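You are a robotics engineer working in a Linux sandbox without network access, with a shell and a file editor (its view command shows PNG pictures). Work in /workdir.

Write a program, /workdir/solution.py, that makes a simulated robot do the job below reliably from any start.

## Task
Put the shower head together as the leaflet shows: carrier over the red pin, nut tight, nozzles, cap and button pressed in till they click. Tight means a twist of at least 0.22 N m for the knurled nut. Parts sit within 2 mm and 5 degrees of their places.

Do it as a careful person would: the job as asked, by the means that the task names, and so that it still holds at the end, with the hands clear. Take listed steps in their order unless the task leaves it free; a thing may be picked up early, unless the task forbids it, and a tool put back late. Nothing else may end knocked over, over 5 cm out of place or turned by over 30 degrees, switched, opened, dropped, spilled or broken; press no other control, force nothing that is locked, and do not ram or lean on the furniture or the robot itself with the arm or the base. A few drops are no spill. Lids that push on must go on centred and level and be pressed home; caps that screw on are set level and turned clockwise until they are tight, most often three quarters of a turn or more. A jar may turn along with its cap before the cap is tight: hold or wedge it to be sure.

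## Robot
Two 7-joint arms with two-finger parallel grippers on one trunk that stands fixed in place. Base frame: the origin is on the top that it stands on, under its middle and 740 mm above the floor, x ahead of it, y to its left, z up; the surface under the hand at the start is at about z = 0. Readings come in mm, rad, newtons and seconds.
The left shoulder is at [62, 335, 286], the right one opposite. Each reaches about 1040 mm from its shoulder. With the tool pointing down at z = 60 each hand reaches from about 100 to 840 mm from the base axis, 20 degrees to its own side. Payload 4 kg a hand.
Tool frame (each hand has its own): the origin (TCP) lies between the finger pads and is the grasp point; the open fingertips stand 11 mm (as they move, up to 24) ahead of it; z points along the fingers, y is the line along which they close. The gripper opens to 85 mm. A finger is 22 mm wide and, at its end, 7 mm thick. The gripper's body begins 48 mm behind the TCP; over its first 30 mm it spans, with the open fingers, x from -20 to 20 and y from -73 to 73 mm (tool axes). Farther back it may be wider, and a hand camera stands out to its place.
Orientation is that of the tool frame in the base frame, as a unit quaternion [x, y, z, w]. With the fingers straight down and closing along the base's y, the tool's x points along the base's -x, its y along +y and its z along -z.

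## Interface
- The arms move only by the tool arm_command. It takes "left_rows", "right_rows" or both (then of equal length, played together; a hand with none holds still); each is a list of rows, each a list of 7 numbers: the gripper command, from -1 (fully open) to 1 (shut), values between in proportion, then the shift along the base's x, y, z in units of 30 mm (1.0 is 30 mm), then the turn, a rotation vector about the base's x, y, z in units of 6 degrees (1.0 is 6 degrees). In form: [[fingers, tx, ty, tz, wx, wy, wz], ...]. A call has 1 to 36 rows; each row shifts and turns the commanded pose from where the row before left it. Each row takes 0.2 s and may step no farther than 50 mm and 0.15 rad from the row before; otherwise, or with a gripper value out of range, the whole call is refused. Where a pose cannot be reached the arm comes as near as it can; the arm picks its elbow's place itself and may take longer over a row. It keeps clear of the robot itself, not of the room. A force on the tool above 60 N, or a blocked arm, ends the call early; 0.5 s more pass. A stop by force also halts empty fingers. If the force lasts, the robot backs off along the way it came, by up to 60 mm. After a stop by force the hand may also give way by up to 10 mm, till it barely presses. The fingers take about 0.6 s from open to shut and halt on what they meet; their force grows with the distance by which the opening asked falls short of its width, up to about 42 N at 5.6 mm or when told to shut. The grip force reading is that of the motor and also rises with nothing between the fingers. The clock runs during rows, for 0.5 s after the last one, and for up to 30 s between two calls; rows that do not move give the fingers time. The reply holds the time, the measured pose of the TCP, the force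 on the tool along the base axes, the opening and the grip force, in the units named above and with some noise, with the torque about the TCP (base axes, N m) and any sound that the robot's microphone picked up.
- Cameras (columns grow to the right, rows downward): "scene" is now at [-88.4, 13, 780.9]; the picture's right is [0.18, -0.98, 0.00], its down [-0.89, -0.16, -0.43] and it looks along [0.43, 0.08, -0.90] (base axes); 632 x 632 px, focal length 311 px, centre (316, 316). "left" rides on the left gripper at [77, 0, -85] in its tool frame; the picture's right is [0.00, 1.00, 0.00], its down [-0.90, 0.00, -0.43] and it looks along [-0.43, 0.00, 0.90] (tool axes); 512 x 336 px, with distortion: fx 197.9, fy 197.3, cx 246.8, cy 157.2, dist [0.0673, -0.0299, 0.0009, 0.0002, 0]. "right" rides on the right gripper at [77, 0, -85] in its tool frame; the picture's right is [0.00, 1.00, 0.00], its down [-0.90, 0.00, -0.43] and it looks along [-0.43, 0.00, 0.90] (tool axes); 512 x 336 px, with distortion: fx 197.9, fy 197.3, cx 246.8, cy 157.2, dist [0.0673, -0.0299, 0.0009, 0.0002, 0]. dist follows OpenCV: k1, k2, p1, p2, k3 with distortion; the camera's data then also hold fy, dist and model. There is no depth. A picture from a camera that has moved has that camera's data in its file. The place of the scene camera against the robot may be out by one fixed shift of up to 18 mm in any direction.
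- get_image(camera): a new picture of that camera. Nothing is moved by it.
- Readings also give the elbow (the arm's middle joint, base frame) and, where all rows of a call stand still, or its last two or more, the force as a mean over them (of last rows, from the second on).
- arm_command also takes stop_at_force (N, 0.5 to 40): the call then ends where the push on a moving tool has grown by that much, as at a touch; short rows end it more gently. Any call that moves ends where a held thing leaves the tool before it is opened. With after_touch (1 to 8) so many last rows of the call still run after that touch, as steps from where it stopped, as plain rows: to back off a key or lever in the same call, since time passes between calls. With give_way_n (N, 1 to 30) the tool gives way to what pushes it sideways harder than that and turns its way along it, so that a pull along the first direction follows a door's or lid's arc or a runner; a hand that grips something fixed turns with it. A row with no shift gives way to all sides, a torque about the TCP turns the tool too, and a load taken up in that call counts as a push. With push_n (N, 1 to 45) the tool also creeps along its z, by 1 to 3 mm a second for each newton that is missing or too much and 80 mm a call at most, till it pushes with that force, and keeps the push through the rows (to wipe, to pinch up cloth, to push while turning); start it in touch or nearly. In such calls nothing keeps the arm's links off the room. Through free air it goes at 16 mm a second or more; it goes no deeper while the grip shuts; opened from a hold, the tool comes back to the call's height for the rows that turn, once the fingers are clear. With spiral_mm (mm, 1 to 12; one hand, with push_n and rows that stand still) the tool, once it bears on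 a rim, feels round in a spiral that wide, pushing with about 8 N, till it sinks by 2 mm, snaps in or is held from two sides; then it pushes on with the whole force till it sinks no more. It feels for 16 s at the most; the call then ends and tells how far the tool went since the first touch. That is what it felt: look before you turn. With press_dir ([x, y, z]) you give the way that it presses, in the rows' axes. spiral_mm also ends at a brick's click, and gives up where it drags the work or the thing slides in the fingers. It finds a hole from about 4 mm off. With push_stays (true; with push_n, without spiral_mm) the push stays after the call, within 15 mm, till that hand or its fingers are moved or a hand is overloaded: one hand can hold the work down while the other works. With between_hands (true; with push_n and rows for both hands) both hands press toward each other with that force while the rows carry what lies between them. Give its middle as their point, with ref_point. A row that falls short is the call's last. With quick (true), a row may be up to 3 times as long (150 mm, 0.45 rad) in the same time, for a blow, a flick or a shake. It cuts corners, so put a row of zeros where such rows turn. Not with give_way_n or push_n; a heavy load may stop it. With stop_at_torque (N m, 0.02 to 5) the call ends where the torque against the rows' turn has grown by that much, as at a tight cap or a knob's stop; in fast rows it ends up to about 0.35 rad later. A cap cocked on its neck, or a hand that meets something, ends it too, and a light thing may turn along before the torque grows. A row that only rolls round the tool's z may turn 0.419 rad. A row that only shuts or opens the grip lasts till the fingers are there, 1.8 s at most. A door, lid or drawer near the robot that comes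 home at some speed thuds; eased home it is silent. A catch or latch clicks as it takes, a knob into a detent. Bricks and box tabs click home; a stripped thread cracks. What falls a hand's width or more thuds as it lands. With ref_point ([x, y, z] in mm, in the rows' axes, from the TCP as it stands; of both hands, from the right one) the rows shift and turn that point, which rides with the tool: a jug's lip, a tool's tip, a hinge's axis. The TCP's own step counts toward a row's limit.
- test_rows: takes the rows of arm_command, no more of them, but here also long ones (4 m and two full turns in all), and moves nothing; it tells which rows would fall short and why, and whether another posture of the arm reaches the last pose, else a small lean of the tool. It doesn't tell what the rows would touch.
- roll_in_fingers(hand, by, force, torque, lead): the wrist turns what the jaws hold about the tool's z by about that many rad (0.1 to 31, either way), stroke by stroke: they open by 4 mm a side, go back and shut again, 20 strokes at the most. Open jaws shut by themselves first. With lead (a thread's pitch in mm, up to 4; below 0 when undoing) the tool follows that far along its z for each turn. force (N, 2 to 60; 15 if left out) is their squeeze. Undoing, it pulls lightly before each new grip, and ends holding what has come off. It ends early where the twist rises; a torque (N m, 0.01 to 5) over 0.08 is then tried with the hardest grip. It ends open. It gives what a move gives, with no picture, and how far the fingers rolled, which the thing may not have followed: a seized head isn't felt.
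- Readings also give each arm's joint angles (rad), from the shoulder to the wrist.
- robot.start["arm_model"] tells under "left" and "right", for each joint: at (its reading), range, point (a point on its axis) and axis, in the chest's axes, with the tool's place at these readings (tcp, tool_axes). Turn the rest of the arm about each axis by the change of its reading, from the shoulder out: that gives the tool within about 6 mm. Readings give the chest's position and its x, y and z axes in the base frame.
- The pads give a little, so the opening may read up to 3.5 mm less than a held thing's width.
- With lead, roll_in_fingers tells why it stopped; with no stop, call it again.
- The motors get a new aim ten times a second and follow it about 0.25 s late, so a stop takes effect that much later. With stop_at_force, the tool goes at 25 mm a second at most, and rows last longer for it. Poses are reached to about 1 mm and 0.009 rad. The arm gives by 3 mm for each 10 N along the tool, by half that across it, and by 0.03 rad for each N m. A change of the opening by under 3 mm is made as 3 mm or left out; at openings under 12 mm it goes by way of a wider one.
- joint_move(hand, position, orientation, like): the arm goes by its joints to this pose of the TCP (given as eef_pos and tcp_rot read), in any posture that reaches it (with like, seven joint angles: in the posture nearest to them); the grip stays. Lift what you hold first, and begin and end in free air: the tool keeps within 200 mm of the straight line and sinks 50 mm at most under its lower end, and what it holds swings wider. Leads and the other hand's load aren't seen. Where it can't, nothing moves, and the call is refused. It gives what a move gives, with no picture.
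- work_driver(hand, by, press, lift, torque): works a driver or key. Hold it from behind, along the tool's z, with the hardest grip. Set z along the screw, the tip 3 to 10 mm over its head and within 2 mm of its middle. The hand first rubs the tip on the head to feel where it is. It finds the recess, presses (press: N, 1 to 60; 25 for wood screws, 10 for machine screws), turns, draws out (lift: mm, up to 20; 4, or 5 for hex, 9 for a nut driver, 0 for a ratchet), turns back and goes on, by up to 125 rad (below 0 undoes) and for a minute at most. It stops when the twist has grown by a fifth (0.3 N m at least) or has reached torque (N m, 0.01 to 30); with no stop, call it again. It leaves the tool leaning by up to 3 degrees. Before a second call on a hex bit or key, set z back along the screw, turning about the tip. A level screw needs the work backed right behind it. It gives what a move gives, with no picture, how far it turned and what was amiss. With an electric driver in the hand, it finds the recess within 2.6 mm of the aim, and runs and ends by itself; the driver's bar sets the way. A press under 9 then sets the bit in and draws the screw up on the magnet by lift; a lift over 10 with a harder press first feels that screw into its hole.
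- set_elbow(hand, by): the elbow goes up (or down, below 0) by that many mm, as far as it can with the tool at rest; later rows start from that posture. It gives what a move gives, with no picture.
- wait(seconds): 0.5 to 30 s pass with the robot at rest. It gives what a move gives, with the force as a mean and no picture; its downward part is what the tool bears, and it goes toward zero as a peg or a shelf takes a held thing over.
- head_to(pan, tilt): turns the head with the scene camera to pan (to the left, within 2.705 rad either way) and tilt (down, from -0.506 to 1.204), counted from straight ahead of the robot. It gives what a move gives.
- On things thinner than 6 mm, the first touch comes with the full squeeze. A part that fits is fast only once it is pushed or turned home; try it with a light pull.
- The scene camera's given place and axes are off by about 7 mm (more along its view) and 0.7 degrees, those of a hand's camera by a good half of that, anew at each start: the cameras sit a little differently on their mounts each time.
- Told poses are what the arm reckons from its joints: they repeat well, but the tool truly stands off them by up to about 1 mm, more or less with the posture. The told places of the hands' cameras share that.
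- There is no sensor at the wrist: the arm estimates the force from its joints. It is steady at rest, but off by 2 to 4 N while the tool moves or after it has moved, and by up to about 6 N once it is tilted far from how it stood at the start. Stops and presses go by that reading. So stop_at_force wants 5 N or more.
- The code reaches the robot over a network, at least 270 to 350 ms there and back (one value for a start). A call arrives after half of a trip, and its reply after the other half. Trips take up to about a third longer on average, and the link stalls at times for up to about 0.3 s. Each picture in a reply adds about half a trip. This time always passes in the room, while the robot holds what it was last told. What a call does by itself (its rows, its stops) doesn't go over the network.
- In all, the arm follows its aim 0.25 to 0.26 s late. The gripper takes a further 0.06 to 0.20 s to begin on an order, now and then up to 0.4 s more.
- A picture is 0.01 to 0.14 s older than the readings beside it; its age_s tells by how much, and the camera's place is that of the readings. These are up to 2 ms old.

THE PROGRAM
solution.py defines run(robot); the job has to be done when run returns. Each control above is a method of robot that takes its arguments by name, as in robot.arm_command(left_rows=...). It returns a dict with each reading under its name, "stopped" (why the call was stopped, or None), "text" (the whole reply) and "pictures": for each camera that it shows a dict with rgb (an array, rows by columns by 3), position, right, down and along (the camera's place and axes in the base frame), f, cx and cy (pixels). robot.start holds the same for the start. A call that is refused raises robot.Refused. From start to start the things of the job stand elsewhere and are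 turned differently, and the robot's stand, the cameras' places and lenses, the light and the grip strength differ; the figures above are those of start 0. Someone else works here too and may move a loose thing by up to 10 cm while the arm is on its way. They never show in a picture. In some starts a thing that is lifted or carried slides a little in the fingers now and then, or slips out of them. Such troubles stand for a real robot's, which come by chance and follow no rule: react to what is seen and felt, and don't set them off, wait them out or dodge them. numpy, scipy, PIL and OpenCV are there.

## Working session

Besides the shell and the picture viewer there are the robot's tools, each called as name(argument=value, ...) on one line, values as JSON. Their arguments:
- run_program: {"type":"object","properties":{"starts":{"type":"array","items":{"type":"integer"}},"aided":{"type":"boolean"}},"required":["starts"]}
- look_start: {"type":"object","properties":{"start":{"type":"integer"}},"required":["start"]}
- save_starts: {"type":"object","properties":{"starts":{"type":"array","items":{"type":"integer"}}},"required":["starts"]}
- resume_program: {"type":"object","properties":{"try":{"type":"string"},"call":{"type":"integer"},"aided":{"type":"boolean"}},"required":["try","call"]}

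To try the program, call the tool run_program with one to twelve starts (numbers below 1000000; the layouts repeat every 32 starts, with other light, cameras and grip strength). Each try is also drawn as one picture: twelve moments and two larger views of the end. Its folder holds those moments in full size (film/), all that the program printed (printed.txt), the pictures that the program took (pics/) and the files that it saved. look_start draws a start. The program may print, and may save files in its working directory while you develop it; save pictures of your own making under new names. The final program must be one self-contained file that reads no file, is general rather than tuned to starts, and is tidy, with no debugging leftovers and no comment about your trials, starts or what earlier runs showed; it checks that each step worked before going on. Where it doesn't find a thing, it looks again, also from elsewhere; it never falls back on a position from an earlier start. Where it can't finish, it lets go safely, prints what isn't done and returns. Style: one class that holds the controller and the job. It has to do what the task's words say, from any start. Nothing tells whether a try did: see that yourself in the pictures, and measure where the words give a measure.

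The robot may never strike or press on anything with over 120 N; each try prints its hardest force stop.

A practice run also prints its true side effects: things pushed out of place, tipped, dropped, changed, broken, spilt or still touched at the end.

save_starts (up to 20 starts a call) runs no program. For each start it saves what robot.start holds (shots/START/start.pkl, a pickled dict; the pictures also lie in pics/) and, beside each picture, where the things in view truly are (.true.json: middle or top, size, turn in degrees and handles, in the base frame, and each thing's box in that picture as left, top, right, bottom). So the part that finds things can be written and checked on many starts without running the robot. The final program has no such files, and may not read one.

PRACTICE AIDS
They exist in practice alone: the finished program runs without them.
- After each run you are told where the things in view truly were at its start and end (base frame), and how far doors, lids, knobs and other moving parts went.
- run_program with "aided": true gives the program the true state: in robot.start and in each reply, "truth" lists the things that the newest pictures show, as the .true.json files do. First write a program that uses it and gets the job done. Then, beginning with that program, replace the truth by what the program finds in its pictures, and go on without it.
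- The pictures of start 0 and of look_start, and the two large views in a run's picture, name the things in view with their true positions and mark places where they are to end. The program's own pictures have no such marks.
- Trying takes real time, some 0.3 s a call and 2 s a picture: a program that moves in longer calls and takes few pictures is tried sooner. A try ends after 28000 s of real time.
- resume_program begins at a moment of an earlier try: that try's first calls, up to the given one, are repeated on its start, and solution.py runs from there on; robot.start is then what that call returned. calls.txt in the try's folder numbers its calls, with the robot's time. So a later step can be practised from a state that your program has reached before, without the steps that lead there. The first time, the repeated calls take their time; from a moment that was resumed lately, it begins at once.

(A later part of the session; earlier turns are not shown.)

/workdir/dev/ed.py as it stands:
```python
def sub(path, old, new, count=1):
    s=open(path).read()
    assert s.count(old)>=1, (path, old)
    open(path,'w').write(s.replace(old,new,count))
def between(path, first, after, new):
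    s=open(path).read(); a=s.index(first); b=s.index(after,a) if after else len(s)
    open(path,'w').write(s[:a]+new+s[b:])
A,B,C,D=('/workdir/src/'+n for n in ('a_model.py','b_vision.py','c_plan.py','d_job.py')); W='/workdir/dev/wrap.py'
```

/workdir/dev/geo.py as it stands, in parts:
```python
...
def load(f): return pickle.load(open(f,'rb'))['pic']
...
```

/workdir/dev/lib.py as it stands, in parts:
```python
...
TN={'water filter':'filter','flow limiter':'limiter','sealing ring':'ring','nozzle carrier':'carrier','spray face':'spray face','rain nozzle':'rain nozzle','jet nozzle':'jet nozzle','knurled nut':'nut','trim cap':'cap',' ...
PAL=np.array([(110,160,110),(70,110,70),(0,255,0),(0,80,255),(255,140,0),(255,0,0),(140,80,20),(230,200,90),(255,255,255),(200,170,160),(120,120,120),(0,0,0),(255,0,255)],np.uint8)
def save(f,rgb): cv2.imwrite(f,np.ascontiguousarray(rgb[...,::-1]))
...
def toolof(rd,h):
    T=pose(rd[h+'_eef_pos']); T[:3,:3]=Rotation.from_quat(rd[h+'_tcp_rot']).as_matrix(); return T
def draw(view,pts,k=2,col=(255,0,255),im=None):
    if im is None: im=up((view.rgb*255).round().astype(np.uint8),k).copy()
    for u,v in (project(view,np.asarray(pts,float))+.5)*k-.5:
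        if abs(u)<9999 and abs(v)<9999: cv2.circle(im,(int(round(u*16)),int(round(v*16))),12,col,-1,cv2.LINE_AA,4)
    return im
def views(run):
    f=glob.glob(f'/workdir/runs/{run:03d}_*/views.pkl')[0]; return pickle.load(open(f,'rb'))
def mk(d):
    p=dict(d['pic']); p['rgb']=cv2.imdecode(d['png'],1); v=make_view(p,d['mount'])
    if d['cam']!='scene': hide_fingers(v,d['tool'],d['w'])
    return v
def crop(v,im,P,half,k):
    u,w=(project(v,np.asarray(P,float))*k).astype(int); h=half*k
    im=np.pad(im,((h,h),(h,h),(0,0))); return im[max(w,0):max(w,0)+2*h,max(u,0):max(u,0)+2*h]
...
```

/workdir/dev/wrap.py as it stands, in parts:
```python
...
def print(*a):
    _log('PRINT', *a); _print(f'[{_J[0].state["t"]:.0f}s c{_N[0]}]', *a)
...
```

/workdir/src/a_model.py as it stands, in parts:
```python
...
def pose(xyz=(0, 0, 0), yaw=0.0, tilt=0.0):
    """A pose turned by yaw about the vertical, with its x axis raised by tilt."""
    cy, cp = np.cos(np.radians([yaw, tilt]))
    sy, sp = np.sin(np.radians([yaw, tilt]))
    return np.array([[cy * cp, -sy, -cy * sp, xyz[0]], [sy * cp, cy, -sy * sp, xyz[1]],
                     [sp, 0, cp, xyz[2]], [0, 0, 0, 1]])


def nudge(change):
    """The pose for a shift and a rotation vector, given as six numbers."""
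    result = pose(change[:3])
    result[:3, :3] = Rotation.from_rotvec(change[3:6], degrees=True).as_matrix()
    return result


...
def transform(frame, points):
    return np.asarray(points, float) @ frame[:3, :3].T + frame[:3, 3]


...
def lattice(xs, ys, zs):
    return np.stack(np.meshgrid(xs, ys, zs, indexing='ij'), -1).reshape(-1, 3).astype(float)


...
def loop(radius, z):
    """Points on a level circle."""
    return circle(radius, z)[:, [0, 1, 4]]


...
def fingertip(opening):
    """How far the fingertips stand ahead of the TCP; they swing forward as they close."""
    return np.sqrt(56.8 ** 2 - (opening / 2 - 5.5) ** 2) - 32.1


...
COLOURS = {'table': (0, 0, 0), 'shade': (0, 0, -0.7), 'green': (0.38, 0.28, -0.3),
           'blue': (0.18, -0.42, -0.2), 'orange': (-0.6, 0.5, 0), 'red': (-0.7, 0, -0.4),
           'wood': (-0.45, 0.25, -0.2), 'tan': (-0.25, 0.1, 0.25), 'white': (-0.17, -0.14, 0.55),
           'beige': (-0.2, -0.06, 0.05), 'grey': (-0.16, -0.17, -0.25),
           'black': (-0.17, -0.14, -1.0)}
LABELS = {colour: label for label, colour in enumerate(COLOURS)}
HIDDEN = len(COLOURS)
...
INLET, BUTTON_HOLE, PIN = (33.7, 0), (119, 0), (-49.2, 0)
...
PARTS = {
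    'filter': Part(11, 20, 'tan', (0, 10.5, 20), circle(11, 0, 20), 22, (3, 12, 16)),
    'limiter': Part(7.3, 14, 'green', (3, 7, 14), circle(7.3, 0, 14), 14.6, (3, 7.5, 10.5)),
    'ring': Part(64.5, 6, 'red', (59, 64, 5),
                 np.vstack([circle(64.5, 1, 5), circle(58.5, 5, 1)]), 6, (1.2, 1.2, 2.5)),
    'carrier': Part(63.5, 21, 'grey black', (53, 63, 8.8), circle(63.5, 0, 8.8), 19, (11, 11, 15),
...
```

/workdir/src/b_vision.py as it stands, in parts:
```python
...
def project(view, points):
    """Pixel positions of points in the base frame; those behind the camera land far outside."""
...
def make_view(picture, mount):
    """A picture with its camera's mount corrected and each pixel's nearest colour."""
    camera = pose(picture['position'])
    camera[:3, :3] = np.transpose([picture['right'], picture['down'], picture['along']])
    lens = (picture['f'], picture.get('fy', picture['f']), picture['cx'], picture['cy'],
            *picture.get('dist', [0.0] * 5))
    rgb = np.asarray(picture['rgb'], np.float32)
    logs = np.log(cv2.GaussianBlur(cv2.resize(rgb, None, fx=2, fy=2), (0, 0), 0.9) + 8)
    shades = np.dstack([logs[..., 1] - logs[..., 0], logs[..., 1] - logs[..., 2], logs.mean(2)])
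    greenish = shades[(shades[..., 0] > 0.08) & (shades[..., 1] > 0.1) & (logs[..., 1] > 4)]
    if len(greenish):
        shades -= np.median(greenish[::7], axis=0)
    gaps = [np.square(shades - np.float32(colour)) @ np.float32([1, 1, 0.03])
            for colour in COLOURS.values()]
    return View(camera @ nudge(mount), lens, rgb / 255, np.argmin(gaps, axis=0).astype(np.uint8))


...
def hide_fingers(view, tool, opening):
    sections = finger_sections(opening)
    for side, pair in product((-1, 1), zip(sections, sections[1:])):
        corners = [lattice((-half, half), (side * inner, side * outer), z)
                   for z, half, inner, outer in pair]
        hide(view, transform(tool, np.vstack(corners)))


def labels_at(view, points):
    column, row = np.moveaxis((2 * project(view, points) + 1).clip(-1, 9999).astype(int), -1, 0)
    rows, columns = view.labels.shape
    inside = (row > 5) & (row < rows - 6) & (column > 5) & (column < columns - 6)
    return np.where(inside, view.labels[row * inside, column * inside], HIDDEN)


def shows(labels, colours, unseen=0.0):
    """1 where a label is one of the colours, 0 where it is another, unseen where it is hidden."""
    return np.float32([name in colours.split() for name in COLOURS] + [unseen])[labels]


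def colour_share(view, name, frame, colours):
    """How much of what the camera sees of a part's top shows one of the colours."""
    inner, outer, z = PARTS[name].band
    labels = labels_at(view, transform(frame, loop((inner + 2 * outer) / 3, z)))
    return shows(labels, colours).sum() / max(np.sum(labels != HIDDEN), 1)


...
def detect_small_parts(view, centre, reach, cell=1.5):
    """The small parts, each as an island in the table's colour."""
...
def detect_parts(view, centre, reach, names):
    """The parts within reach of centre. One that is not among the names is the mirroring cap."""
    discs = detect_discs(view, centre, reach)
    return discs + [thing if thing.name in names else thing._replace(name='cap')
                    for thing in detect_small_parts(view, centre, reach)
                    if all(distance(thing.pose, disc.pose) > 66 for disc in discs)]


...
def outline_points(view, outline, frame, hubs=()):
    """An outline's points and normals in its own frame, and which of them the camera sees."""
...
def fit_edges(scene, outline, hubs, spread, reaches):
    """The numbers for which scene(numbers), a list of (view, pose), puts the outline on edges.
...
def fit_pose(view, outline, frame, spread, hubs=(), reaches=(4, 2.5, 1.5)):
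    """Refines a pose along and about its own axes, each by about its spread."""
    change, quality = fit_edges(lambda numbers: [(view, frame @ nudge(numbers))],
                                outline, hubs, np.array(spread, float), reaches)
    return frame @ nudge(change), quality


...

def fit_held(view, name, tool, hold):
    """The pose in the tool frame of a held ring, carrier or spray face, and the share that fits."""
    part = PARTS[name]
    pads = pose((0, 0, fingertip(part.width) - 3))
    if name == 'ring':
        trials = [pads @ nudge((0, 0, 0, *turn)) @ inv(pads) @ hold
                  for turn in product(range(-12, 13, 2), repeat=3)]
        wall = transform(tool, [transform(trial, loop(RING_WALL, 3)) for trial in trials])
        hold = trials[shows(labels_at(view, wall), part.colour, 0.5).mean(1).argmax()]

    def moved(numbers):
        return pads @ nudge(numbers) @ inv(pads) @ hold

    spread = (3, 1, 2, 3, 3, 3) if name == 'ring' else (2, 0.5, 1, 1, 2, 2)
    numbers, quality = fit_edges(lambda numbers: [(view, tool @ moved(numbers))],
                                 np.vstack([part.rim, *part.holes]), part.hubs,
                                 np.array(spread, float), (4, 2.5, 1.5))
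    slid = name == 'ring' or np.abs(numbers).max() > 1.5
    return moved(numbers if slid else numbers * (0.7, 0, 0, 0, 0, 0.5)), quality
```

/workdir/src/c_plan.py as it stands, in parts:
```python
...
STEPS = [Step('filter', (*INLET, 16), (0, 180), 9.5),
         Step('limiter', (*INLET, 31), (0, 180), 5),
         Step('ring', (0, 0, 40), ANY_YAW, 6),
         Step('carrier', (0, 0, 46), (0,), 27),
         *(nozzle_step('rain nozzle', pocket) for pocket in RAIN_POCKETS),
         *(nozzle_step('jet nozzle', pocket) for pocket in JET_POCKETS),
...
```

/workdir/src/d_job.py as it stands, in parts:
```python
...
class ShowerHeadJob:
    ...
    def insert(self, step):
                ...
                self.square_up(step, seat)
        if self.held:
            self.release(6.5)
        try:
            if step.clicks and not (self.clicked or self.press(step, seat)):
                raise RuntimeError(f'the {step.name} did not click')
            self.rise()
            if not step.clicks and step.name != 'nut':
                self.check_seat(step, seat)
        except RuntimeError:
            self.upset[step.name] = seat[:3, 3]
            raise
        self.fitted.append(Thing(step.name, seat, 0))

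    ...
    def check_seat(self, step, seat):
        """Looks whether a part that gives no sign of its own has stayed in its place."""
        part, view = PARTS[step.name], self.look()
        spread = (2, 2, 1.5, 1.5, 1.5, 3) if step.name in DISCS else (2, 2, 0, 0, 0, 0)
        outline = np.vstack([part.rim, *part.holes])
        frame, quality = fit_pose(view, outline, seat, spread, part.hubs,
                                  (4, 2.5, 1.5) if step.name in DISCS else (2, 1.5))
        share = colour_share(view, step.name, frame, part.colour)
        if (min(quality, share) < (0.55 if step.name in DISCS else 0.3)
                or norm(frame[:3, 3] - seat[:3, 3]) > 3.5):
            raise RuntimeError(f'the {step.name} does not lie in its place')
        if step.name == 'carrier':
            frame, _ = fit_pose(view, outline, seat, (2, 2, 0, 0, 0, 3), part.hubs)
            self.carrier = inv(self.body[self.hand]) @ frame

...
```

```bash
cd /workdir && cat > /tmp/t.py <<'E'
exec(open('dev/lib.py').read())
V=pickle.load(open('runs/036_start47/views.pkl','rb'))
d=V[17]; v=mk(d); seat=d['body']@pose((*INLET,31))
P=transform(seat,(0,0,14))
im=draw(v,transform(seat,loop(5.67,14)),8,(255,0,255))
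a=crop(v,im,P,20,8); b=crop(v,cv2.resize(PAL[v.labels],None,fx=4,fy=4,interpolation=0),P,20,8)
print(colour_share(v,'limiter',seat,'green'), {c:round(float(colour_share(v,'limiter',seat,c)),2) for c in COLOURS})
V=pickle.load(open('runs/036_start34/views.pkl','rb'))
d=V[20]; v=mk(d)
h,q=fit_held(v,'ring',d['tool'],d['hold'])
pts,_,seen=outline_points(v,PARTS['ring'].rim,d['tool']@h)
im=draw(v,transform(d['tool']@h,pts[seen]),2,(0,255,255))
save('v/a.png',np.hstack([im[:640],np.vstack([a,b])]))
E
python3 /tmp/t.py; grep -h -A2 "measure_hold" runs/03[1236]*/log.txt | grep -B0 fit | awk '{print $NF}' | sort | head -12 | tr '\n' ' '
```

```text
0.3333333333333333 {'table': 0.67, 'shade': 0.0, 'green': 0.33, 'blue': 0.0, 'orange': 0.0, 'red': 0.0, 'wood': 0.0, 'tan': 0.0, 'white': 0.0, 'beige': 0.0, 'grey': 0.0, 'black': 0.0}
-- -- -- -- -- -- -- -- -- -- -- -- 
```

View /workdir/v/a.png

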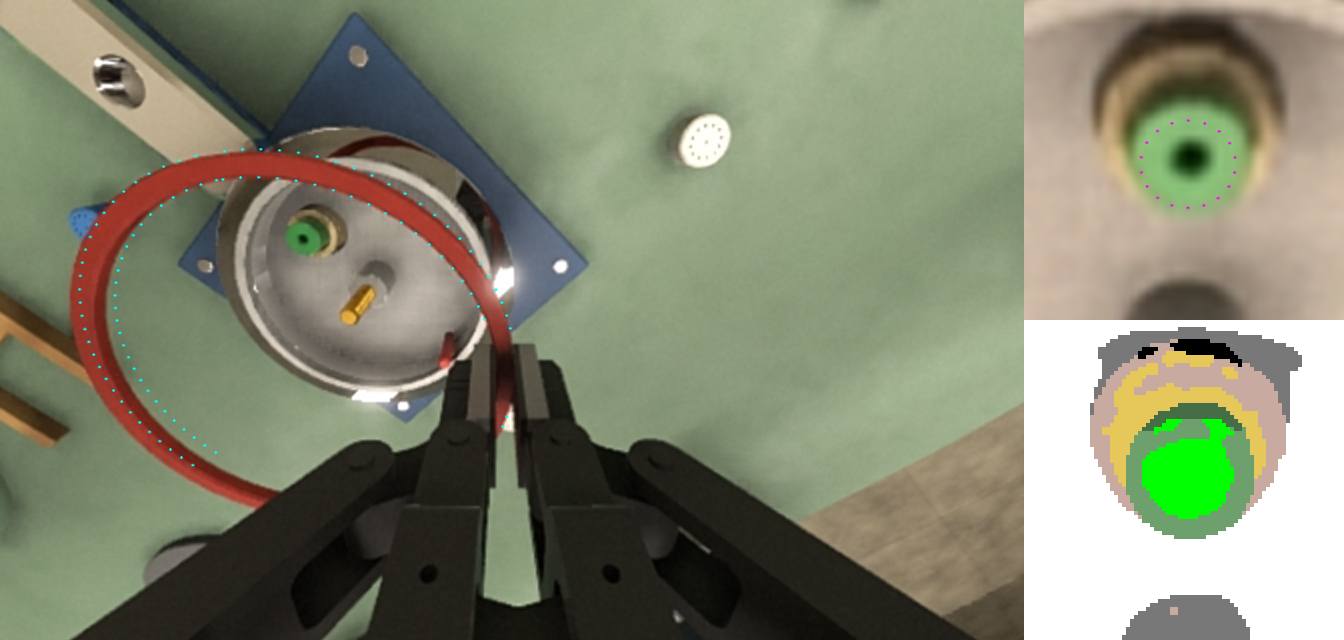

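```bash
cd /workdir && cat > /tmp/t.py <<'E'
exec(open('dev/lib.py').read())
f0=fit_edges
for f in sorted(glob.glob('runs/03[1236]_*/views.pkl')):
    V=pickle.load(open(f,'rb'))
    for i,d in enumerate(V):
        if d['held']=='ring' and 'measure_hold' in d['stack']:
            v=mk(d); h,q=fit_held(v,'ring',d['tool'],d['hold'])
            pads=pose((0,0,fingertip(6)-3))
            def rel(h):
                m=inv(pads)@h@inv(d['hold'])@pads
                return np.r_[m[:3,3],Rotation.from_matrix(m[:3,:3]).as_rotvec(degrees=True)].round(1)
            best=(0,None)
            for ry,dz,rx in product((-8,0,8),(-3,0,3),(-6,0,6)):
                h0=pads@nudge((0,0,dz,rx,ry,0))@inv(pads)@d['hold']
                mv=lambda n: pads@nudge(n)@inv(pads)@h0
                n,qq=fit_edges(lambda n:[(v,d['tool']@mv(n))],PARTS['ring'].rim,(),np.array([3,1,3,5,5,5.]),(8,4,2.5,1.5))
                if qq>best[0]: best=(qq,mv(n))
            print(f[5:17],i,round(q,2),rel(h),'|',round(best[0],2),rel(best[1]))
E
python3 /tmp/t.py
```

```text
031_start10/ 20 1.0 [-0.1 -0.8 -0.2 -0.1 -0.4  0.1] | 1.0 [ 0.3 -0.9 -0.3 -0.2 -0.4  0.3]
031_start13/ 20 0.6 [-0.1  0.6 -0.8 -2.7  0.2 -0.1] | 0.99 [-0.4  0.5  0.5  0.1 -0.2  0.2]
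031_start14/ 20 0.93 [-0.1 -0.4  0.2 -0.3  0.   0.2] | 0.96 [ 0.2 -0.4  0.2 -0.2 -0.1  0.5]
031_start3/v 20 0.97 [-0.8 -0.1  0.7 -0.3 -0.2  0.3] | 1.0 [-0.8 -0.2  0.5 -0.2 -0.2  0.3]
031_start4/v 20 0.99 [-0.2  0.1  1.3  0.5 -0.1 -0.1] | 0.99 [-0.1  0.1  1.4  0.5 -0.1 -0.2]
031_start6/v 20 0.98 [ 0.5 -0.1  0.5  0.4  0.3 -1.4] | 0.99 [-0.3 -0.1  0.4  0.3  0.2 -0.7]
031_start8/v 33 0.64 [ 0.9  1.5 -0.3 -1.1  0.7 -1.6] | 0.99 [-0.5  1.5 -0.4  0.  -0.5 -0.4]
031_start9/v 20 0.66 [-0.4 -0.5  0.9 -2.5 -1.4  0.4] | 0.97 [-0.2 -0.4  1.  -0.9 -0.3  0.5]
032_start14/ 20 1.0 [-0.3 -0.   0.7 -0.4 -0.2  0.4] | 0.99 [ 0.1 -0.   0.7 -0.5 -0.2  0.8]
032_start5/v 19 0.68 [ 0.2  0.4 -2.5 -0.5 -2.7  0.2] | 0.99 [ 0.1  0.8  0.3 -0.6 -0.2  0.1]
032_start8/v 34 0.6 [ 0.2  1.1 -1.7 -1.7 -0.3 -0.5] | 0.98 [-0.   1.1 -0.9  0.2 -0.3 -0.2]
033_start5/v 19 0.68 [ 0.2  0.4 -1.4 -0.9 -2.6  0.1] | 1.0 [ 0.6  0.5  0.3 -0.6 -0.2  0.4]
036_start32/ 20 0.62 [-0.8 -0.3  1.  -2.4 -0.2 -1.1] | 0.96 [ 0.3 -0.1  1.6 -0.8  0.1  0.1]
036_start33/ 19 0.94 [-0.4  0.8  0.8 -0.8 -0.4  0.4] | 0.97 [ 0.1  0.7  0.4 -0.7 -0.4  0.8]
036_start34/ 20 0.45 [-0.3  0.7 -0.7 -1.9  1.3  0.1] | 0.97 [-0.4  0.5  0.2  0.3 -0.2 -0.1]
036_start34/ 26 0.99 [-1.  -0.1  0.2 -0.3  0.1 -0.9] | 0.99 [-0.4 -0.1  0.2 -0.3  0.2 -0.3]
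036_start39/ 20 0.57 [-0.6  0.5 -0.4 -2.1  0.5  0.5] | 0.99 [ 0.   0.5 -0.1  0.3 -0.2  0.1]
036_start47/ 60 0.68 [-4.5  0.7  7.9 -3.3  4.5  2.3] | 0.98 [-0.9 -0.  -0.2 -1.3 -0.6  3.4]
```

```bash
cd /workdir && cat > /tmp/e.py <<'E'
exec(open('dev/ed.py').read())
between(B,'def fit_held(','\n\n\0' ,'') if 0 else None
s=open(B).read()
i=s.index('def fit_held(')
s=s[:i]+'''def fit_held(view, name, tool, hold):
    """The pose in the tool frame of a held ring, carrier or spray face, and the share that fits."""
    part, pads = PARTS[name], pose((0, 0, fingertip(PARTS[name].width) - 3))

    def moved(numbers):
        return pads @ nudge(numbers) @ inv(pads) @ hold

    def refine(start):
        numbers, quality = fit_edges(lambda numbers: [(view, tool @ moved(start + numbers))],
                                     np.vstack([part.rim, *part.holes]), part.hubs, spread,
                                     (4, 2.5, 1.5))
        return start + numbers, quality

    spread, starts = np.array([2, 0.5, 1, 1, 2, 2]), [np.zeros(6)]
    if name == 'ring':
        spread = np.array([3.0, 1, 2, 3, 3, 3])
        turns = np.arange(-12, 12.1, 1.5)
        trials = np.pad(lattice(turns, turns, turns), ((0, 0), (3, 0)))
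        wall = np.vstack([loop(radius, z) for radius, z in product((59.5, 63.5), (1, 5))])[::3]
        red = shows(labels_at(view, np.array([transform(tool @ moved(trial), wall)
                                              for trial in trials])), part.colour, 0.5)
        starts += list(trials[np.argsort(-red.mean(1))[:4]])
    numbers, quality = max(map(refine, starts), key=lambda fit: fit[1])
    slid = name == 'ring' or np.abs(numbers).max() > 1.5
    return moved(numbers if slid else numbers * (0.7, 0, 0, 0, 0, 0.5)), quality


'''
open(B,'w').write(s)
E
python3 /tmp/e.py; cat > /tmp/t.py <<'E'
exec(open('dev/lib.py').read())
for f in sorted(glob.glob('runs/0[123]*_*/views.pkl')):
    V=pickle.load(open(f,'rb'))
    for i,d in enumerate(V):
        if d['held']=='ring' and 'measure_hold' in d.get('stack',[]):
            v=mk(d); t=time.process_time(); h,q=fit_held(v,'ring',d['tool'],d['hold']); t=time.process_time()-t
            pads=pose((0,0,fingertip(6)-3))
            m=inv(pads)@h@inv(d['hold'])@pads
            r=np.r_[m[:3,3],Rotation.from_matrix(m[:3,:3]).as_rotvec(degrees=True)].round(1)
            if q<0.93 or abs(r).max()>2: print(f[5:17],i,round(q,2),r,round(t,1))
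            else: print('.',end='')
E
python3 /tmp/t.py
```

```text
...022_start15/ 19 0.97 [ -0.4  -1.6  -0.2   4.5  -0.2 -11. ] 0.3
.......026_start15/ 19 0.99 [ -0.3  -1.8  -0.2   4.8   0.2 -10.9] 0.3
.......029_start12/ 111 0.96 [-0.2 -0.4  0.4 -5.5  1.3 -1.3] 0.3
....................036_start47/ 60 0.98 [ 0.   0.1  0.  -1.6 -0.6  4.3] 0.3
```

```bash
cd /workdir && cat > /tmp/e.py <<'E'
exec(open('dev/ed.py').read())
sub(B,"""    spread, starts = np.array([2, 0.5, 1, 1, 2, 2]), [np.zeros(6)]
    if name == 'ring':
""","""    spread = np.array([2, 0.5, 1, 1, 2, 2])
    starts = [np.array([x, 0, 0, 0, 0, yaw]) for x, yaw in product((0, -4, 4), (0, -9, 9))]
    if name == 'ring':
""")
sub(B,"        starts += list(trials[np.argsort(-red.mean(1))[:4]])\n","        starts[1:] = trials[np.argsort(-red.mean(1))[:4]]\n")
E
python3 /tmp/e.py; cat > /tmp/t.py <<'E'
exec(open('dev/lib.py').read())
rng=np.random.default_rng(1)
for f in sorted(glob.glob('runs/03[16]_*/views.pkl')):
    V=pickle.load(open(f,'rb'))
    for i,d in enumerate(V):
        if d['held'] in('carrier','spray face') and 'measure_hold' in d.get('stack',[]):
            n=d['held']; v=mk(d); t=time.process_time(); h,q=fit_held(v,n,d['tool'],d['hold']); t=time.process_time()-t
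            pads=pose((0,0,fingertip(PARTS[n].width)-3))
            def rel(a,b):
                m=inv(pads)@a@inv(b)@pads
                return np.r_[m[:3,3],Rotation.from_matrix(m[:3,:3]).as_rotvec(degrees=True)].round(1)
            out=[]
            for k in range(3):
                p=rng.uniform(-1,1,6)*(5,0,3,0,8,13)
                h2,q2=fit_held(v,n,d['tool'],pads@nudge(p)@inv(pads)@h)
                out.append(f'{q2:.2f}/{abs(rel(h2,h)).max():.1f}')
            print(f[5:17],n[:4],round(q,2),rel(h,d['hold']),round(t,1),out)
E
python3 /tmp/t.py
```

```text
031_start10/ carr 0.81 [ 0.1 -0.   0.   0.   0.  -0. ] 0.3 ['0.81/0.4', '0.83/0.3', '0.83/0.4']
031_start10/ spra 0.93 [ 0.  -0.   0.   0.   0.  -0.1] 0.3 ['0.93/0.3', '0.93/0.3', '0.93/0.3']
031_start13/ carr 0.88 [-0.  -0.   0.   0.   0.  -0.1] 0.3 ['0.88/0.4', '0.89/0.3', '0.90/0.3']
031_start13/ spra 0.92 [-0.1 -0.   0.   0.   0.  -0.1] 0.3 ['0.92/0.7', '0.92/0.7', '0.92/0.7']
031_start14/ carr 0.87 [ 0.3 -0.   0.   0.   0.   0.1] 0.3 ['0.88/0.5', '0.88/0.5', '0.86/0.5']
031_start14/ spra 0.93 [-1.8 -0.   0.2  0.  -0.1  6. ] 0.3 ['0.93/0.0', '0.94/0.1', '0.93/0.0']
031_start3/v carr 0.88 [ 0.2  0.   0.   0.   0.  -0.1] 0.3 ['0.87/0.3', '0.86/0.3', '0.88/0.3']
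031_start3/v spra 0.9 [0.5 0.  0.  0.  0.  0. ] 0.3 ['0.91/0.3', '0.90/0.3', '0.90/0.3']
031_start4/v carr 0.79 [ 0.9  0.   0.   0.   0.  -0.1] 0.3 ['0.78/0.4', '0.78/0.4', '0.79/0.5']
031_start4/v spra 0.89 [ 0.   0.   0.   0.   0.  -0.1] 0.3 ['0.88/0.1', '0.89/0.1', '0.90/0.1']
031_start6/v carr 0.85 [ 0.3 -0.   0.   0.   0.  -0. ] 0.3 ['0.87/1.1', '0.84/1.1', '0.84/1.1']
031_start6/v spra 0.89 [-0.2 -0.   0.   0.   0.   0.1] 0.3 ['0.89/0.3', '0.90/0.3', '0.89/0.3']
031_start8/v carr 0.92 [ 0.3 -0.   0.   0.   0.  -0.1] 0.3 ['0.93/0.4', '0.92/0.4', '0.92/0.4']
031_start8/v spra 0.87 [ 0.4 -0.   0.   0.   0.  -0. ] 0.3 ['0.85/0.2', '0.86/0.2', '0.87/0.2']
031_start9/v carr 0.85 [0.7 0.  0.  0.  0.  0.1] 0.3 ['0.85/0.9', '0.86/0.9', '0.85/0.9']
031_start9/v spra 0.94 [ 0.3  0.   0.   0.   0.  -0.2] 0.3 ['0.89/0.4', '0.90/0.4', '0.90/0.4']
036_start32/ carr 0.83 [ 0.3 -0.   0.   0.   0.   0. ] 0.3 ['0.83/0.5', '0.83/0.5', '0.83/0.5']
036_start32/ spra 0.94 [ 0.1  0.   0.   0.   0.  -0.1] 0.3 ['0.92/0.9', '0.92/0.9', '0.96/0.9']
036_start33/ carr 0.81 [ 0.3  0.  -0.   0.   0.  -0. ] 0.3 ['0.80/0.5', '0.79/0.5', '0.81/0.5']
036_start33/ spra 0.9 [ 0.6  0.   0.   0.   0.  -0.1] 0.3 ['0.90/0.9', '0.90/0.9', '0.90/0.9']
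036_start34/ carr 0.88 [-0.  0.  0.  0.  0.  0.] 0.3 ['0.87/0.4', '0.93/0.5', '0.88/0.4']
036_start34/ spra 0.9 [ 0.2 -0.  -0.   0.   0.   0.1] 0.3 ['0.91/0.2', '0.90/0.2', '0.91/0.2']
036_start39/ carr 0.9 [0.9 0.  0.  0.  0.  0. ] 0.3 ['0.89/0.9', '0.90/0.9', '0.88/0.9']
036_start39/ spra 0.9 [ 0.3 -0.  -0.   0.   0.   0. ] 0.3 ['0.90/0.8', '0.90/0.8', '0.90/0.8']
036_start47/ carr 0.91 [ 0. -0. -0.  0.  0.  0.] 0.3 ['0.89/0.7', '0.90/0.7', '0.90/0.7']
036_start47/ spra 0.89 [ 0.4 -0.   0.   0.   0.   0.1] 0.3 ['0.89/0.8', '0.90/0.8', '0.90/0.8']
```

```bash
cd /workdir && cat > /tmp/e.py <<'E'
exec(open('dev/ed.py').read())
sub(D,"""        share = colour_share(view, step.name, frame, part.colour)
""","""        share = colour_share(view, step.name, frame, part.colour.replace('green', 'green table'))
""")
E
python3 /tmp/e.py; cat > /tmp/t.py <<'E'
exec(open('dev/lib.py').read())
for f in sorted(glob.glob('runs/03[16]_*/views.pkl')+glob.glob('runs/026_*/views.pkl')):
    V=pickle.load(open(f,'rb')); L=open(f.replace('views.pkl','log.txt')).read().split('\n'); out=[]
    for k,l in enumerate(L):
        if l.startswith('check_seat'):
            n=l[11:]; i=int(L[k+1].split('#')[1]); d=V[i]; v=mk(d); part=PARTS[n]
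            fit=np.array(L[k+2].split('[')[1].split(']')[0].split(),float); q=L[k+2].split('q')[-1]
            step=[s for s in STEPS if s.name==n][0]
            seat=d['body']@(pose((0,0,46)) if step.on_carrier else pose())@pose(step.place)
            fr,_=fit_pose(v,part.rim,seat,(2,2,0,0,0,0),part.hubs,(2,1.5))
            out.append(f"{n[:4]} q{q} s{colour_share(v,n,fr,part.colour.replace('green','green table')):.2f} d{norm(fit[:3]):.1f}")
    print(f[5:16],' | '.join(out))
E
python3 /tmp/t.py
```

```text
026_start1/ filt q0.80 s1.00 d0.7 | limi q0.55 s1.00 d1.5 | ring q0.82 s1.00 d0.6 | carr q0.93 s1.00 d1.0 | spra q0.77 s1.00 d0.4
026_start12 filt q0.80 s1.00 d0.6 | limi q0.85 s1.00 d0.1 | ring q0.85 s1.00 d0.8 | carr q0.92 s1.00 d0.7 | spra q0.74 s1.00 d0.3
026_start15 filt q0.76 s0.70 d0.7 | limi q0.85 s1.00 d0.7 | ring q0.81 s1.00 d2.0 | carr q0.93 s1.00 d1.1 | spra q0.82 s1.00 d0.6
026_start37 filt q0.64 s0.70 d0.6 | limi q0.95 s1.00 d0.3 | ring q0.82 s1.00 d1.1 | carr q0.95 s1.00 d0.5 | spra q0.80 s1.00 d1.3
026_start5/ filt q0.92 s0.95 d0.4 | limi q0.85 s1.00 d0.4 | ring q0.84 s1.00 d0.7 | carr q0.94 s1.00 d0.7 | spra q0.73 s1.00 d0.3
026_start7/ filt q0.84 s0.90 d0.4 | limi q0.75 s1.00 d1.2 | ring q0.85 s1.00 d1.0 | carr q0.94 s1.00 d1.1 | spra q0.79 s1.00 d0.8
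031_start10 filt q0.92 s0.65 d0.4 | limi q0.70 s1.00 d0.9 | ring q0.87 s1.00 d0.4 | carr q0.87 s1.00 d0.6 | spra q0.79 s1.00 d0.2
031_start13 filt q0.72 s1.00 d0.8 | limi q0.60 s1.00 d0.9 | ring q0.89 s1.00 d0.7 | carr q0.93 s1.00 d1.0 | spra q0.77 s1.00 d0.6
031_start14 filt q0.72 s0.90 d0.5 | limi q0.80 s1.00 d1.1 | ring q0.87 s1.00 d0.8 | carr q0.88 s1.00 d0.4 | spra q0.78 s1.00 d0.5
031_start3/ filt q0.92 s0.75 d1.0 | limi q0.75 s1.00 d1.0 | ring q0.85 s1.00 d0.7 | carr q0.94 s1.00 d0.8 | spra q0.80 s1.00 d0.4
031_start4/ filt q0.84 s1.00 d0.5 | limi q0.55 s1.00 d0.4 | ring q0.87 s1.00 d0.7 | carr q0.95 s1.00 d0.6 | spra q0.76 s1.00 d0.4
031_start6/ filt q0.76 s0.80 d0.1 | limi q0.90 s1.00 d0.8 | ring q0.86 s1.00 d0.9 | carr q0.95 s1.00 d0.9 | spra q0.77 s1.00 d0.3
031_start8/ filt q0.84 s1.00 d0.3 | limi q0.90 s1.00 d0.1 | ring q0.89 s1.00 d1.0 | carr q0.89 s1.00 d1.2 | spra q0.76 s1.00 d0.5
031_start9/ filt q0.68 s1.00 d0.5 | limi q0.80 s1.00 d1.2 | ring q0.86 s1.00 d1.0 | carr q0.96 s1.00 d1.0 | spra q0.74 s1.00 d0.4
036_start32 filt q0.84 s1.00 d0.2 | limi q0.65 s1.00 d0.8 | ring q0.82 s1.00 d0.6 | carr q0.94 s1.00 d0.9 | spra q0.78 s1.00 d0.7
036_start33 filt q0.80 s1.00 d0.2 | limi q0.85 s1.00 d1.1 | ring q0.86 s1.00 d0.8 | carr q0.90 s1.00 d0.8 | spra q0.77 s1.00 d1.0
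036_start34 filt q0.80 s0.75 d0.6 | limi q0.75 s1.00 d1.5 | ring q0.87 s0.98 d1.1 | carr q0.95 s1.00 d0.7 | spra q0.80 s1.00 d0.3
036_start39 filt q0.80 s0.70 d0.3 | limi q0.90 s1.00 d0.9 | ring q0.87 s1.00 d0.7 | carr q0.94 s1.00 d0.9 | spra q0.77 s1.00 d0.5
036_start43 
036_start47 filt q0.84 s0.80 d0.2 | limi q0.90 s1.00 d0.8 | limi q1.00 s1.00 d0.8 | ring q0.72 s1.00 d1.8 | carr q0.93 s1.00 d0.6 | spra q0.77 s1.00 d0.4
```

```bash
cd /workdir && cat > /tmp/t.py <<'E'
exec(open('dev/lib.py').read())
def shades(d):
    rgb=cv2.imdecode(d['png'],1).astype(np.float32)
    logs = np.log(cv2.GaussianBlur(rgb,(0,0),0.45) + 8)
    sh = np.dstack([logs[..., 1] - logs[..., 0], logs[..., 1] - logs[..., 2], logs.mean(2)])
    g = sh[(sh[..., 0] > 0.08) & (sh[..., 1] > 0.1) & (logs[..., 1] > 4)]
    m=np.median(g[::7],axis=0)
    return sh-m, m, len(g)/sh[...,0].size
for f in sorted(glob.glob('runs/03[16]_*/views.pkl')+glob.glob('runs/026_*/views.pkl')):
    V=pickle.load(open(f,'rb')); L=open(f.replace('views.pkl','log.txt')).read().split('\n'); out=[]
    for k,l in enumerate(L):
        if l.startswith('check_seat') and l[11:] in('filter','limiter') and len(out)<2:
            n=l[11:]; i=int(L[k+1].split('#')[1]); d=V[i]; v=mk(d); part=PARTS[n]
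            step=[s for s in STEPS if s.name==n][0]
            seat=d['body']@pose(step.place)
            fr,_=fit_pose(v,part.rim,seat,(2,2,0,0,0,0),part.hubs,(2,1.5))
            sh,m,g=shades(d); inner,outer,z=part.band
            px=project(v,transform(fr,loop((inner+2*outer)/3,z))).round().astype(int)
            out.append(f"{n[:4]} {np.median(sh[px[:,1],px[:,0]],0)}")
    print(f[5:16],' | '.join(out),'table',m,round(g,2))
E
python3 /tmp/t.py; ls shots | wc -l; ls shots | tr '\n' ' '
```

```text
026_start1/ filt [-0.27  0.12  0.15] | limi [0.21 0.17 0.06] table [0.1  0.23 4.96] 0.57
026_start12 filt [-0.28  0.15  0.07] | limi [ 0.51  0.38 -0.16] table [0.16 0.28 4.67] 0.59
026_start15 filt [-0.27  0.15  0.09] | limi [0.21 0.16 0.1 ] table [0.12 0.24 4.87] 0.61
026_start37 filt [-0.26  0.13  0.02] | limi [0.2  0.17 0.05] table [0.17 0.17 4.85] 0.59
026_start5/ filt [-0.27  0.15  0.03] | limi [0.21 0.18 0.07] table [0.15 0.19 4.8 ] 0.59
026_start7/ filt [-0.26  0.15 -0.05] | limi [0.22 0.18 0.04] table [0.13 0.17 5.04] 0.61
031_start10 filt [-0.28  0.14  0.11] | limi [0.25 0.2  0.07] table [0.12 0.22 4.64] 0.56
031_start13 filt [-0.26  0.13  0.14] | limi [0.26 0.21 0.05] table [0.15 0.15 4.92] 0.61
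031_start14 filt [-0.26  0.13  0.16] | limi [0.26 0.22 0.05] table [0.18 0.13 4.82] 0.63
031_start3/ filt [-0.27  0.17 -0.05] | limi [0.24 0.2  0.07] table [0.17 0.19 4.73] 0.6
031_start4/ filt [-0.26  0.14  0.08] | limi [0.22 0.19 0.03] table [0.15 0.2  4.91] 0.6
031_start6/ filt [-0.26  0.14  0.07] | limi [0.24 0.2  0.08] table [0.13 0.23 4.81] 0.59
031_start8/ filt [-0.26  0.13  0.08] | limi [0.19 0.17 0.07] table [0.12 0.2  4.88] 0.58
031_start9/ filt [-0.26  0.14  0.08] | limi [0.22 0.19 0.06] table [0.15 0.22 4.73] 0.61
036_start32 filt [-0.25  0.13  0.11] | limi [0.18 0.17 0.13] table [0.18 0.16 4.88] 0.57
036_start33 filt [-0.28  0.13  0.14] | limi [0.22 0.19 0.09] table [0.12 0.18 4.98] 0.61
036_start34 filt [-0.26  0.16 -0.03] | limi [0.22 0.19 0.08] table [0.1  0.22 5.03] 0.56
036_start39 filt [-0.26  0.15  0.03] | limi [0.21 0.16 0.08] table [0.11 0.25 4.82] 0.59
036_start43  table [0.11 0.25 4.82] 0.59
036_start47 filt [-0.29  0.11  0.28] | limi [0.19 0.14 0.28] table [0.08 0.28 4.75] 0.02
16
0 1 10 11 12 13 14 15 2 3 4 5 6 7 8 9 
```

save_starts(starts=[64,65,66,67,68,69,70,71,72,73,74,75,76,77,78,79,96,97,98,99])

```text
shots/64: start.pkl, pics/000_scene.true.json, pics/000_right.true.json, pics/000_left.true.json
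shots/65: start.pkl, pics/000_scene.true.json, pics/000_right.true.json, pics/000_left.true.json
shots/66: start.pkl, pics/000_scene.true.json, pics/000_right.true.json, pics/000_left.true.json
shots/67: start.pkl, pics/000_scene.true.json, pics/000_right.true.json, pics/000_left.true.json
shots/68: start.pkl, pics/000_scene.true.json, pics/000_right.true.json, pics/000_left.true.json
shots/69: start.pkl, pics/000_scene.true.json, pics/000_right.true.json, pics/000_left.true.json
shots/70: start.pkl, pics/000_scene.true.json, pics/000_right.true.json, pics/000_left.true.json
shots/71: start.pkl, pics/000_scene.true.json, pics/000_right.true.json, pics/000_left.true.json
shots/72: start.pkl, pics/000_scene.true.json, pics/000_right.true.json, pics/000_left.true.json
shots/73: start.pkl, pics/000_scene.true.json, pics/000_right.true.json, pics/000_left.true.json
shots/74: start.pkl, pics/000_scene.true.json, pics/000_right.true.json, pics/000_left.true.json
shots/75: start.pkl, pics/000_scene.true.json, pics/000_right.true.json, pics/000_left.true.json
shots/76: start.pkl, pics/000_scene.true.json, pics/000_right.true.json, pics/000_left.true.json
shots/77: start.pkl, pics/000_scene.true.json, pics/000_right.true.json, pics/000_left.true.json
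shots/78: start.pkl, pics/000_scene.true.json, pics/000_right.true.json, pics/000_left.true.json
shots/79: start.pkl, pics/000_scene.true.json, pics/000_right.true.json, pics/000_left.true.json
shots/96: start.pkl, pics/000_scene.true.json, pics/000_right.true.json, pics/000_left.true.json
shots/97: start.pkl, pics/000_scene.true.json, pics/000_right.true.json, pics/000_left.true.json
shots/98: start.pkl, pics/000_scene.true.json, pics/000_right.true.json, pics/000_left.true.json
shots/99: start.pkl, pics/000_scene.true.json, pics/000_right.true.json, pics/000_left.true.json
```

save_starts(starts=[100,101,102,103,104,105,106,107,108,109,110,111,128,129,130,131,132,133,134,135])

```text
shots/100: start.pkl, pics/000_scene.true.json, pics/000_right.true.json, pics/000_left.true.json
shots/101: start.pkl, pics/000_scene.true.json, pics/000_right.true.json, pics/000_left.true.json
shots/102: start.pkl, pics/000_scene.true.json, pics/000_right.true.json, pics/000_left.true.json
shots/103: start.pkl, pics/000_scene.true.json, pics/000_right.true.json, pics/000_left.true.json
shots/104: start.pkl, pics/000_scene.true.json, pics/000_right.true.json, pics/000_left.true.json
shots/105: start.pkl, pics/000_scene.true.json, pics/000_right.true.json, pics/000_left.true.json
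shots/106: start.pkl, pics/000_scene.true.json, pics/000_right.true.json, pics/000_left.true.json
shots/107: start.pkl, pics/000_scene.true.json, pics/000_right.true.json, pics/000_left.true.json
shots/108: start.pkl, pics/000_scene.true.json, pics/000_right.true.json, pics/000_left.true.json
shots/109: start.pkl, pics/000_scene.true.json, pics/000_right.true.json, pics/000_left.true.json
shots/110: start.pkl, pics/000_scene.true.json, pics/000_right.true.json, pics/000_left.true.json
shots/111: start.pkl, pics/000_scene.true.json, pics/000_right.true.json, pics/000_left.true.json
shots/128: start.pkl, pics/000_scene.true.json, pics/000_right.true.json, pics/000_left.true.json
shots/129: start.pkl, pics/000_scene.true.json, pics/000_right.true.json, pics/000_left.true.json
shots/130: start.pkl, pics/000_scene.true.json, pics/000_right.true.json, pics/000_left.true.json
shots/131: start.pkl, pics/000_scene.true.json, pics/000_right.true.json, pics/000_left.true.json
shots/132: start.pkl, pics/000_scene.true.json, pics/000_right.true.json, pics/000_left.true.json
shots/133: start.pkl, pics/000_scene.true.json, pics/000_right.true.json, pics/000_left.true.json
shots/134: start.pkl, pics/000_scene.true.json, pics/000_right.true.json, pics/000_left.true.json
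shots/135: start.pkl, pics/000_scene.true.json, pics/000_right.true.json, pics/000_left.true.json
```

save_starts(starts=[136,137,138,139,140,141,142,143,160,161,162,163,164,165,166,167,168,169,170,171])

```text
shots/136: start.pkl, pics/000_scene.true.json, pics/000_right.true.json, pics/000_left.true.json
shots/137: start.pkl, pics/000_scene.true.json, pics/000_right.true.json, pics/000_left.true.json
shots/138: start.pkl, pics/000_scene.true.json, pics/000_right.true.json, pics/000_left.true.json
shots/139: start.pkl, pics/000_scene.true.json, pics/000_right.true.json, pics/000_left.true.json
shots/140: start.pkl, pics/000_scene.true.json, pics/000_right.true.json, pics/000_left.true.json
shots/141: start.pkl, pics/000_scene.true.json, pics/000_right.true.json, pics/000_left.true.json
shots/142: start.pkl, pics/000_scene.true.json, pics/000_right.true.json, pics/000_left.true.json
shots/143: start.pkl, pics/000_scene.true.json, pics/000_right.true.json, pics/000_left.true.json
shots/160: start.pkl, pics/000_scene.true.json, pics/000_right.true.json, pics/000_left.true.json
shots/161: start.pkl, pics/000_scene.true.json, pics/000_right.true.json, pics/000_left.true.json
shots/162: start.pkl, pics/000_scene.true.json, pics/000_right.true.json, pics/000_left.true.json
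shots/163: start.pkl, pics/000_scene.true.json, pics/000_right.true.json, pics/000_left.true.json
shots/164: start.pkl, pics/000_scene.true.json, pics/000_right.true.json, pics/000_left.true.json
shots/165: start.pkl, pics/000_scene.true.json, pics/000_right.true.json, pics/000_left.true.json
shots/166: start.pkl, pics/000_scene.true.json, pics/000_right.true.json, pics/000_left.true.json
shots/167: start.pkl, pics/000_scene.true.json, pics/000_right.true.json, pics/000_left.true.json
shots/168: start.pkl, pics/000_scene.true.json, pics/000_right.true.json, pics/000_left.true.json
shots/169: start.pkl, pics/000_scene.true.json, pics/000_right.true.json, pics/000_left.true.json
shots/170: start.pkl, pics/000_scene.true.json, pics/000_right.true.json, pics/000_left.true.json
shots/171: start.pkl, pics/000_scene.true.json, pics/000_right.true.json, pics/000_left.true.json
```

```bash
cd /workdir && head -c 700 shots/64/pics/000_left.true.json; echo; nproc; cat > /tmp/t.py <<'E'
exec(open('dev/lib.py').read())
R=[]
for s in sorted(map(int,os.listdir('shots'))):
    S=pickle.load(open(f'shots/{s}/start.pkl','rb'))
    for cam,p in S['pictures'].items():
        rgb=np.asarray(p['rgb'],np.float32)
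        logs = np.log(cv2.GaussianBlur(rgb,(0,0),0.45) + 8)
        sh = np.dstack([logs[..., 1] - logs[..., 0], logs[..., 1] - logs[..., 2], logs.mean(2)])
        g = sh[(sh[..., 0]+sh[...,1] > 0.24) & (sh[..., :2].min(2) > 0.0) & (logs[..., 1] > 4)]
        m=np.median(g[::7],axis=0)
        g0 = sh[(sh[..., 0] > 0.08) & (sh[..., 1] > 0.1) & (logs[..., 1] > 4)]
        m0=np.median(g0[::7],axis=0)
        R.append([s,cam=='scene',*m,m[0]+m[1],len(g)/sh[...,0].size,*(m0-m),np.std(g[norm(g[:,:2]-m[:2],axis=1)<0.12,0])])
R=np.array(R)
for c in (0,1):
    r=R[R[:,1]==c]; print(len(r)); print(r.min(0)[2:]); print(np.median(r,0)[2:]); print(r.max(0)[2:])
print(R[np.argsort(-abs(R[:,7:9]).max(1))[:6]])
E
python3 /tmp/t.py
```

```text
{"time_s": 0.0, "things": [{"name": "water filter", "centre": [384.0, -270.0, 10.0], "size": [22.0, 22.0, 20.0], "yaw": -49.0, "tilt": 0, "foot_top_z": [0.0, 20.0], "box": [27, -9, 55, 14]}, {"name": "flow limiter", "centre": [270.0, -103.0, 7.0], "size": [15.0, 15.0, 14.0], "yaw": 26.0, "tilt": 0, "foot_top_z": [0.0, 14.0]}, {"name": "sealing ring", "centre": [440.0, 237.0, 15.0], "size": [129.0, 129.0, 6.0], "yaw": -98.0, "tilt": 0, "foot_top_z": [12.0, 18.0], "box": [344, -11, 437, 89]}, {"name": "nozzle carrier", "centre": [249.0, 245.0, 11.0], "size": [127.0, 127.0, 21.0], "yaw": -66.0, "tilt": 0, "foot_top_z": [0.0, 21.0]}, {"name": "spray face", "centre": [470.0, 471.0, 14.0], "size":
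2
152
[ 0.06  0.1   4.5   0.29  0.34 -0.01 -0.01 -0.14  0.01]
[0.15 0.21 4.81 0.36 0.48 0.   0.   0.   0.02]
[0.23 0.29 5.13 0.46 0.57 0.02 0.03 0.02 0.02]
76
[ 0.08  0.11  4.52  0.31  0.13 -0.   -0.   -0.07  0.01]
[ 0.15  0.21  4.7   0.36  0.2   0.   -0.    0.    0.02]
[0.25 0.31 5.03 0.42 0.29 0.02 0.02 0.   0.02]
[[ 97.     0.     0.07   0.22   5.09   0.29   0.47   0.02   0.03  -0.14   0.02]
 [166.     0.     0.06   0.28   4.85   0.34   0.48   0.02   0.02  -0.09   0.02]
 [136.     1.     0.25   0.11   4.83   0.35   0.17   0.02   0.02  -0.07   0.02]
 [ 97.     1.     0.08   0.24   4.89   0.32   0.13   0.02   0.02  -0.05   0.02]
 [136.     0.     0.2    0.1    5.13   0.3    0.49   0.01   0.01  -0.06   0.02]
 [167.     0.     0.08   0.29   4.5    0.37   0.48   0.01   0.01  -0.04   0.02]]
```

```bash
cd /workdir && cat > /tmp/e.py <<'E'
exec(open('dev/ed.py').read())
sub(B,"""    greenish = shades[(shades[..., 0] > 0.08) & (shades[..., 1] > 0.1) & (logs[..., 1] > 4)]
""","""    tint = shades[..., :2]
    greenish = shades[(tint.min(2) > 0) & (tint.sum(2) > 0.24) & (logs[..., 1] > 4)]
""")
E
python3 /tmp/e.py; cat > dev/t_det.py <<'E'
exec(open('dev/lib.py').read())
from collections import Counter
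for a in sys.argv[1:]: exec(a)
C={}; FP=Counter(); bad=[]
for s in sorted(map(int,os.listdir('shots'))):
    S=pickle.load(open(f'shots/{s}/start.pkl','rb'))
    T={c:json.load(open(f'shots/{s}/pics/000_{c}.true.json'))['things'] for c in S['pictures']}
    allt=[t for c in T for t in T[c]]
    for cam,p in S['pictures'].items():
        v=make_view(p,np.zeros(6))
        if cam!='scene': hide_fingers(v,toolof(S,cam),85)
        centre,reach=(np.array([450,0,0]),650) if cam=='scene' else (v.camera[:3,3],1.15*v.camera[2,3])
        seen=detect_parts(v,centre,reach,set(PARTS))
        k='scene' if cam=='scene' else 'hand'
        for t in T[cam]:
            n=TN.get(t['name'])
            if not n or 'box' not in t: continue
            c=np.array(t['centre'])
            if norm(c[:2]-centre[:2])>reach-20 or (labels_at(v,c+loop(PARTS[n].radius+12,0))==HIDDEN).any(): continue
            near=[x for x in seen if norm(x.pose[:2,3]-c[:2])<(35 if k=='scene' else 18)]
            r='ok' if any(x.name==n for x in near) else (near[0].name if near else 'none')
            C.setdefault((k,n),Counter())[r]+=1
            if r!='ok' and k=='hand': bad.append((s,cam,n,r))
        for x in seen:
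            if x.name=='limiter' and all(norm(x.pose[:2,3]-np.array(t['centre'][:2]))>35 for t in allt if t['name']=='flow limiter'): FP[k]+=1
for k in sorted(C): print(k,dict(C[k]))
print('false limiters',dict(FP)); print(bad[:30])
E
(python3 dev/t_det.py > /tmp/a.txt &  python3 dev/t_det.py "COLOURS['green']=(0.29,0.23,-0.1)" > /tmp/b.txt; wait); cat /tmp/a.txt; diff /tmp/a.txt /tmp/b.txt | grep '^>'
```

```text
('hand', 'button') {'none': 11, 'ok': 83}
('hand', 'cap') {'ok': 116}
('hand', 'carrier') {'ok': 14}
('hand', 'filter') {'ok': 114, 'none': 2}
('hand', 'jet nozzle') {'ok': 224, 'none': 3}
('hand', 'limiter') {'ok': 88}
('hand', 'nut') {'ok': 84}
('hand', 'rain nozzle') {'ok': 188, 'none': 2}
('hand', 'ring') {'ok': 83, 'none': 1}
('hand', 'spray face') {'ok': 34}
('scene', 'button') {'ok': 59, 'jet nozzle': 1, 'none': 4}
('scene', 'cap') {'ok': 74, 'nut': 2}
('scene', 'carrier') {'ok': 72, 'none': 4}
('scene', 'filter') {'ok': 72, 'none': 2}
('scene', 'jet nozzle') {'ok': 188, 'none': 2}
('scene', 'limiter') {'ok': 25}
('scene', 'nut') {'ok': 72, 'cap': 4}
('scene', 'rain nozzle') {'ok': 221, 'none': 6}
('scene', 'ring') {'ok': 64, 'none': 12}
('scene', 'spray face') {'ok': 67, 'none': 9}
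false limiters {'scene': 14}
[(1, 'right', 'button', 'none'), (6, 'right', 'button', 'none'), (9, 'left', 'jet nozzle', 'none'), (10, 'left', 'filter', 'none'), (13, 'right', 'rain nozzle', 'none'), (65, 'right', 'button', 'none'), (70, 'right', 'button', 'none'), (77, 'right', 'rain nozzle', 'none'), (97, 'right', 'button', 'none'), (102, 'right', 'button', 'none'), (129, 'right', 'button', 'none'), (129, 'left', 'button', 'none'), (134, 'right', 'button', 'none'), (137, 'left', 'jet nozzle', 'none'), (161, 'right', 'button', 'none'), (166, 'right', 'button', 'none'), (169, 'left', 'jet nozzle', 'none'), (170, 'right', 'filter', 'none'), (170, 'right', 'ring', 'none')]
> false limiters {'scene': 19}
```

```bash
cd /workdir && cat > /tmp/t.py <<'E'
exec(open('dev/lib.py').read())
from collections import Counter
lim={}
for f in glob.glob('shots/*/pics/*.true.json'):
    for t in json.load(open(f))['things']:
        if t['name']=='flow limiter': lim[int(f.split('/')[1])%32]=np.array(t['centre'])
for g in ((0.38,0.28,-0.3),(0.29,0.23,-0.1)):
    COLOURS['green']=g; C=Counter(); noise=[]
    for s in sorted(map(int,os.listdir('shots'))):
        if s%32 not in lim: continue
        S=pickle.load(open(f'shots/{s}/start.pkl','rb'))
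        v=make_view(S['pictures']['scene'],np.zeros(6))
        seen=[x for x in detect_small_parts(v,np.array([450,0,0]),650) if x.name=='limiter']
        ok=[norm(x.pose[:2,3]-lim[s%32][:2])<35 for x in seen]
        C['ok']+=any(ok); C['fp']+=len(ok)-sum(ok); C['n']+=1
        noise.append((make_view(S['pictures']['left'],np.zeros(6)).labels==LABELS['green']).mean())
    print(g,C,np.percentile(noise,[50,90,100])*100)
E
python3 /tmp/t.py
```

```text
(0.38, 0.28, -0.3) Counter({'n': 76, 'ok': 71, 'fp': np.int64(12)}) [0.03 0.06 0.11]
(0.29, 0.23, -0.1) Counter({'n': 76, 'ok': 74, 'fp': np.int64(17)}) [0.03 0.06 0.12]
```

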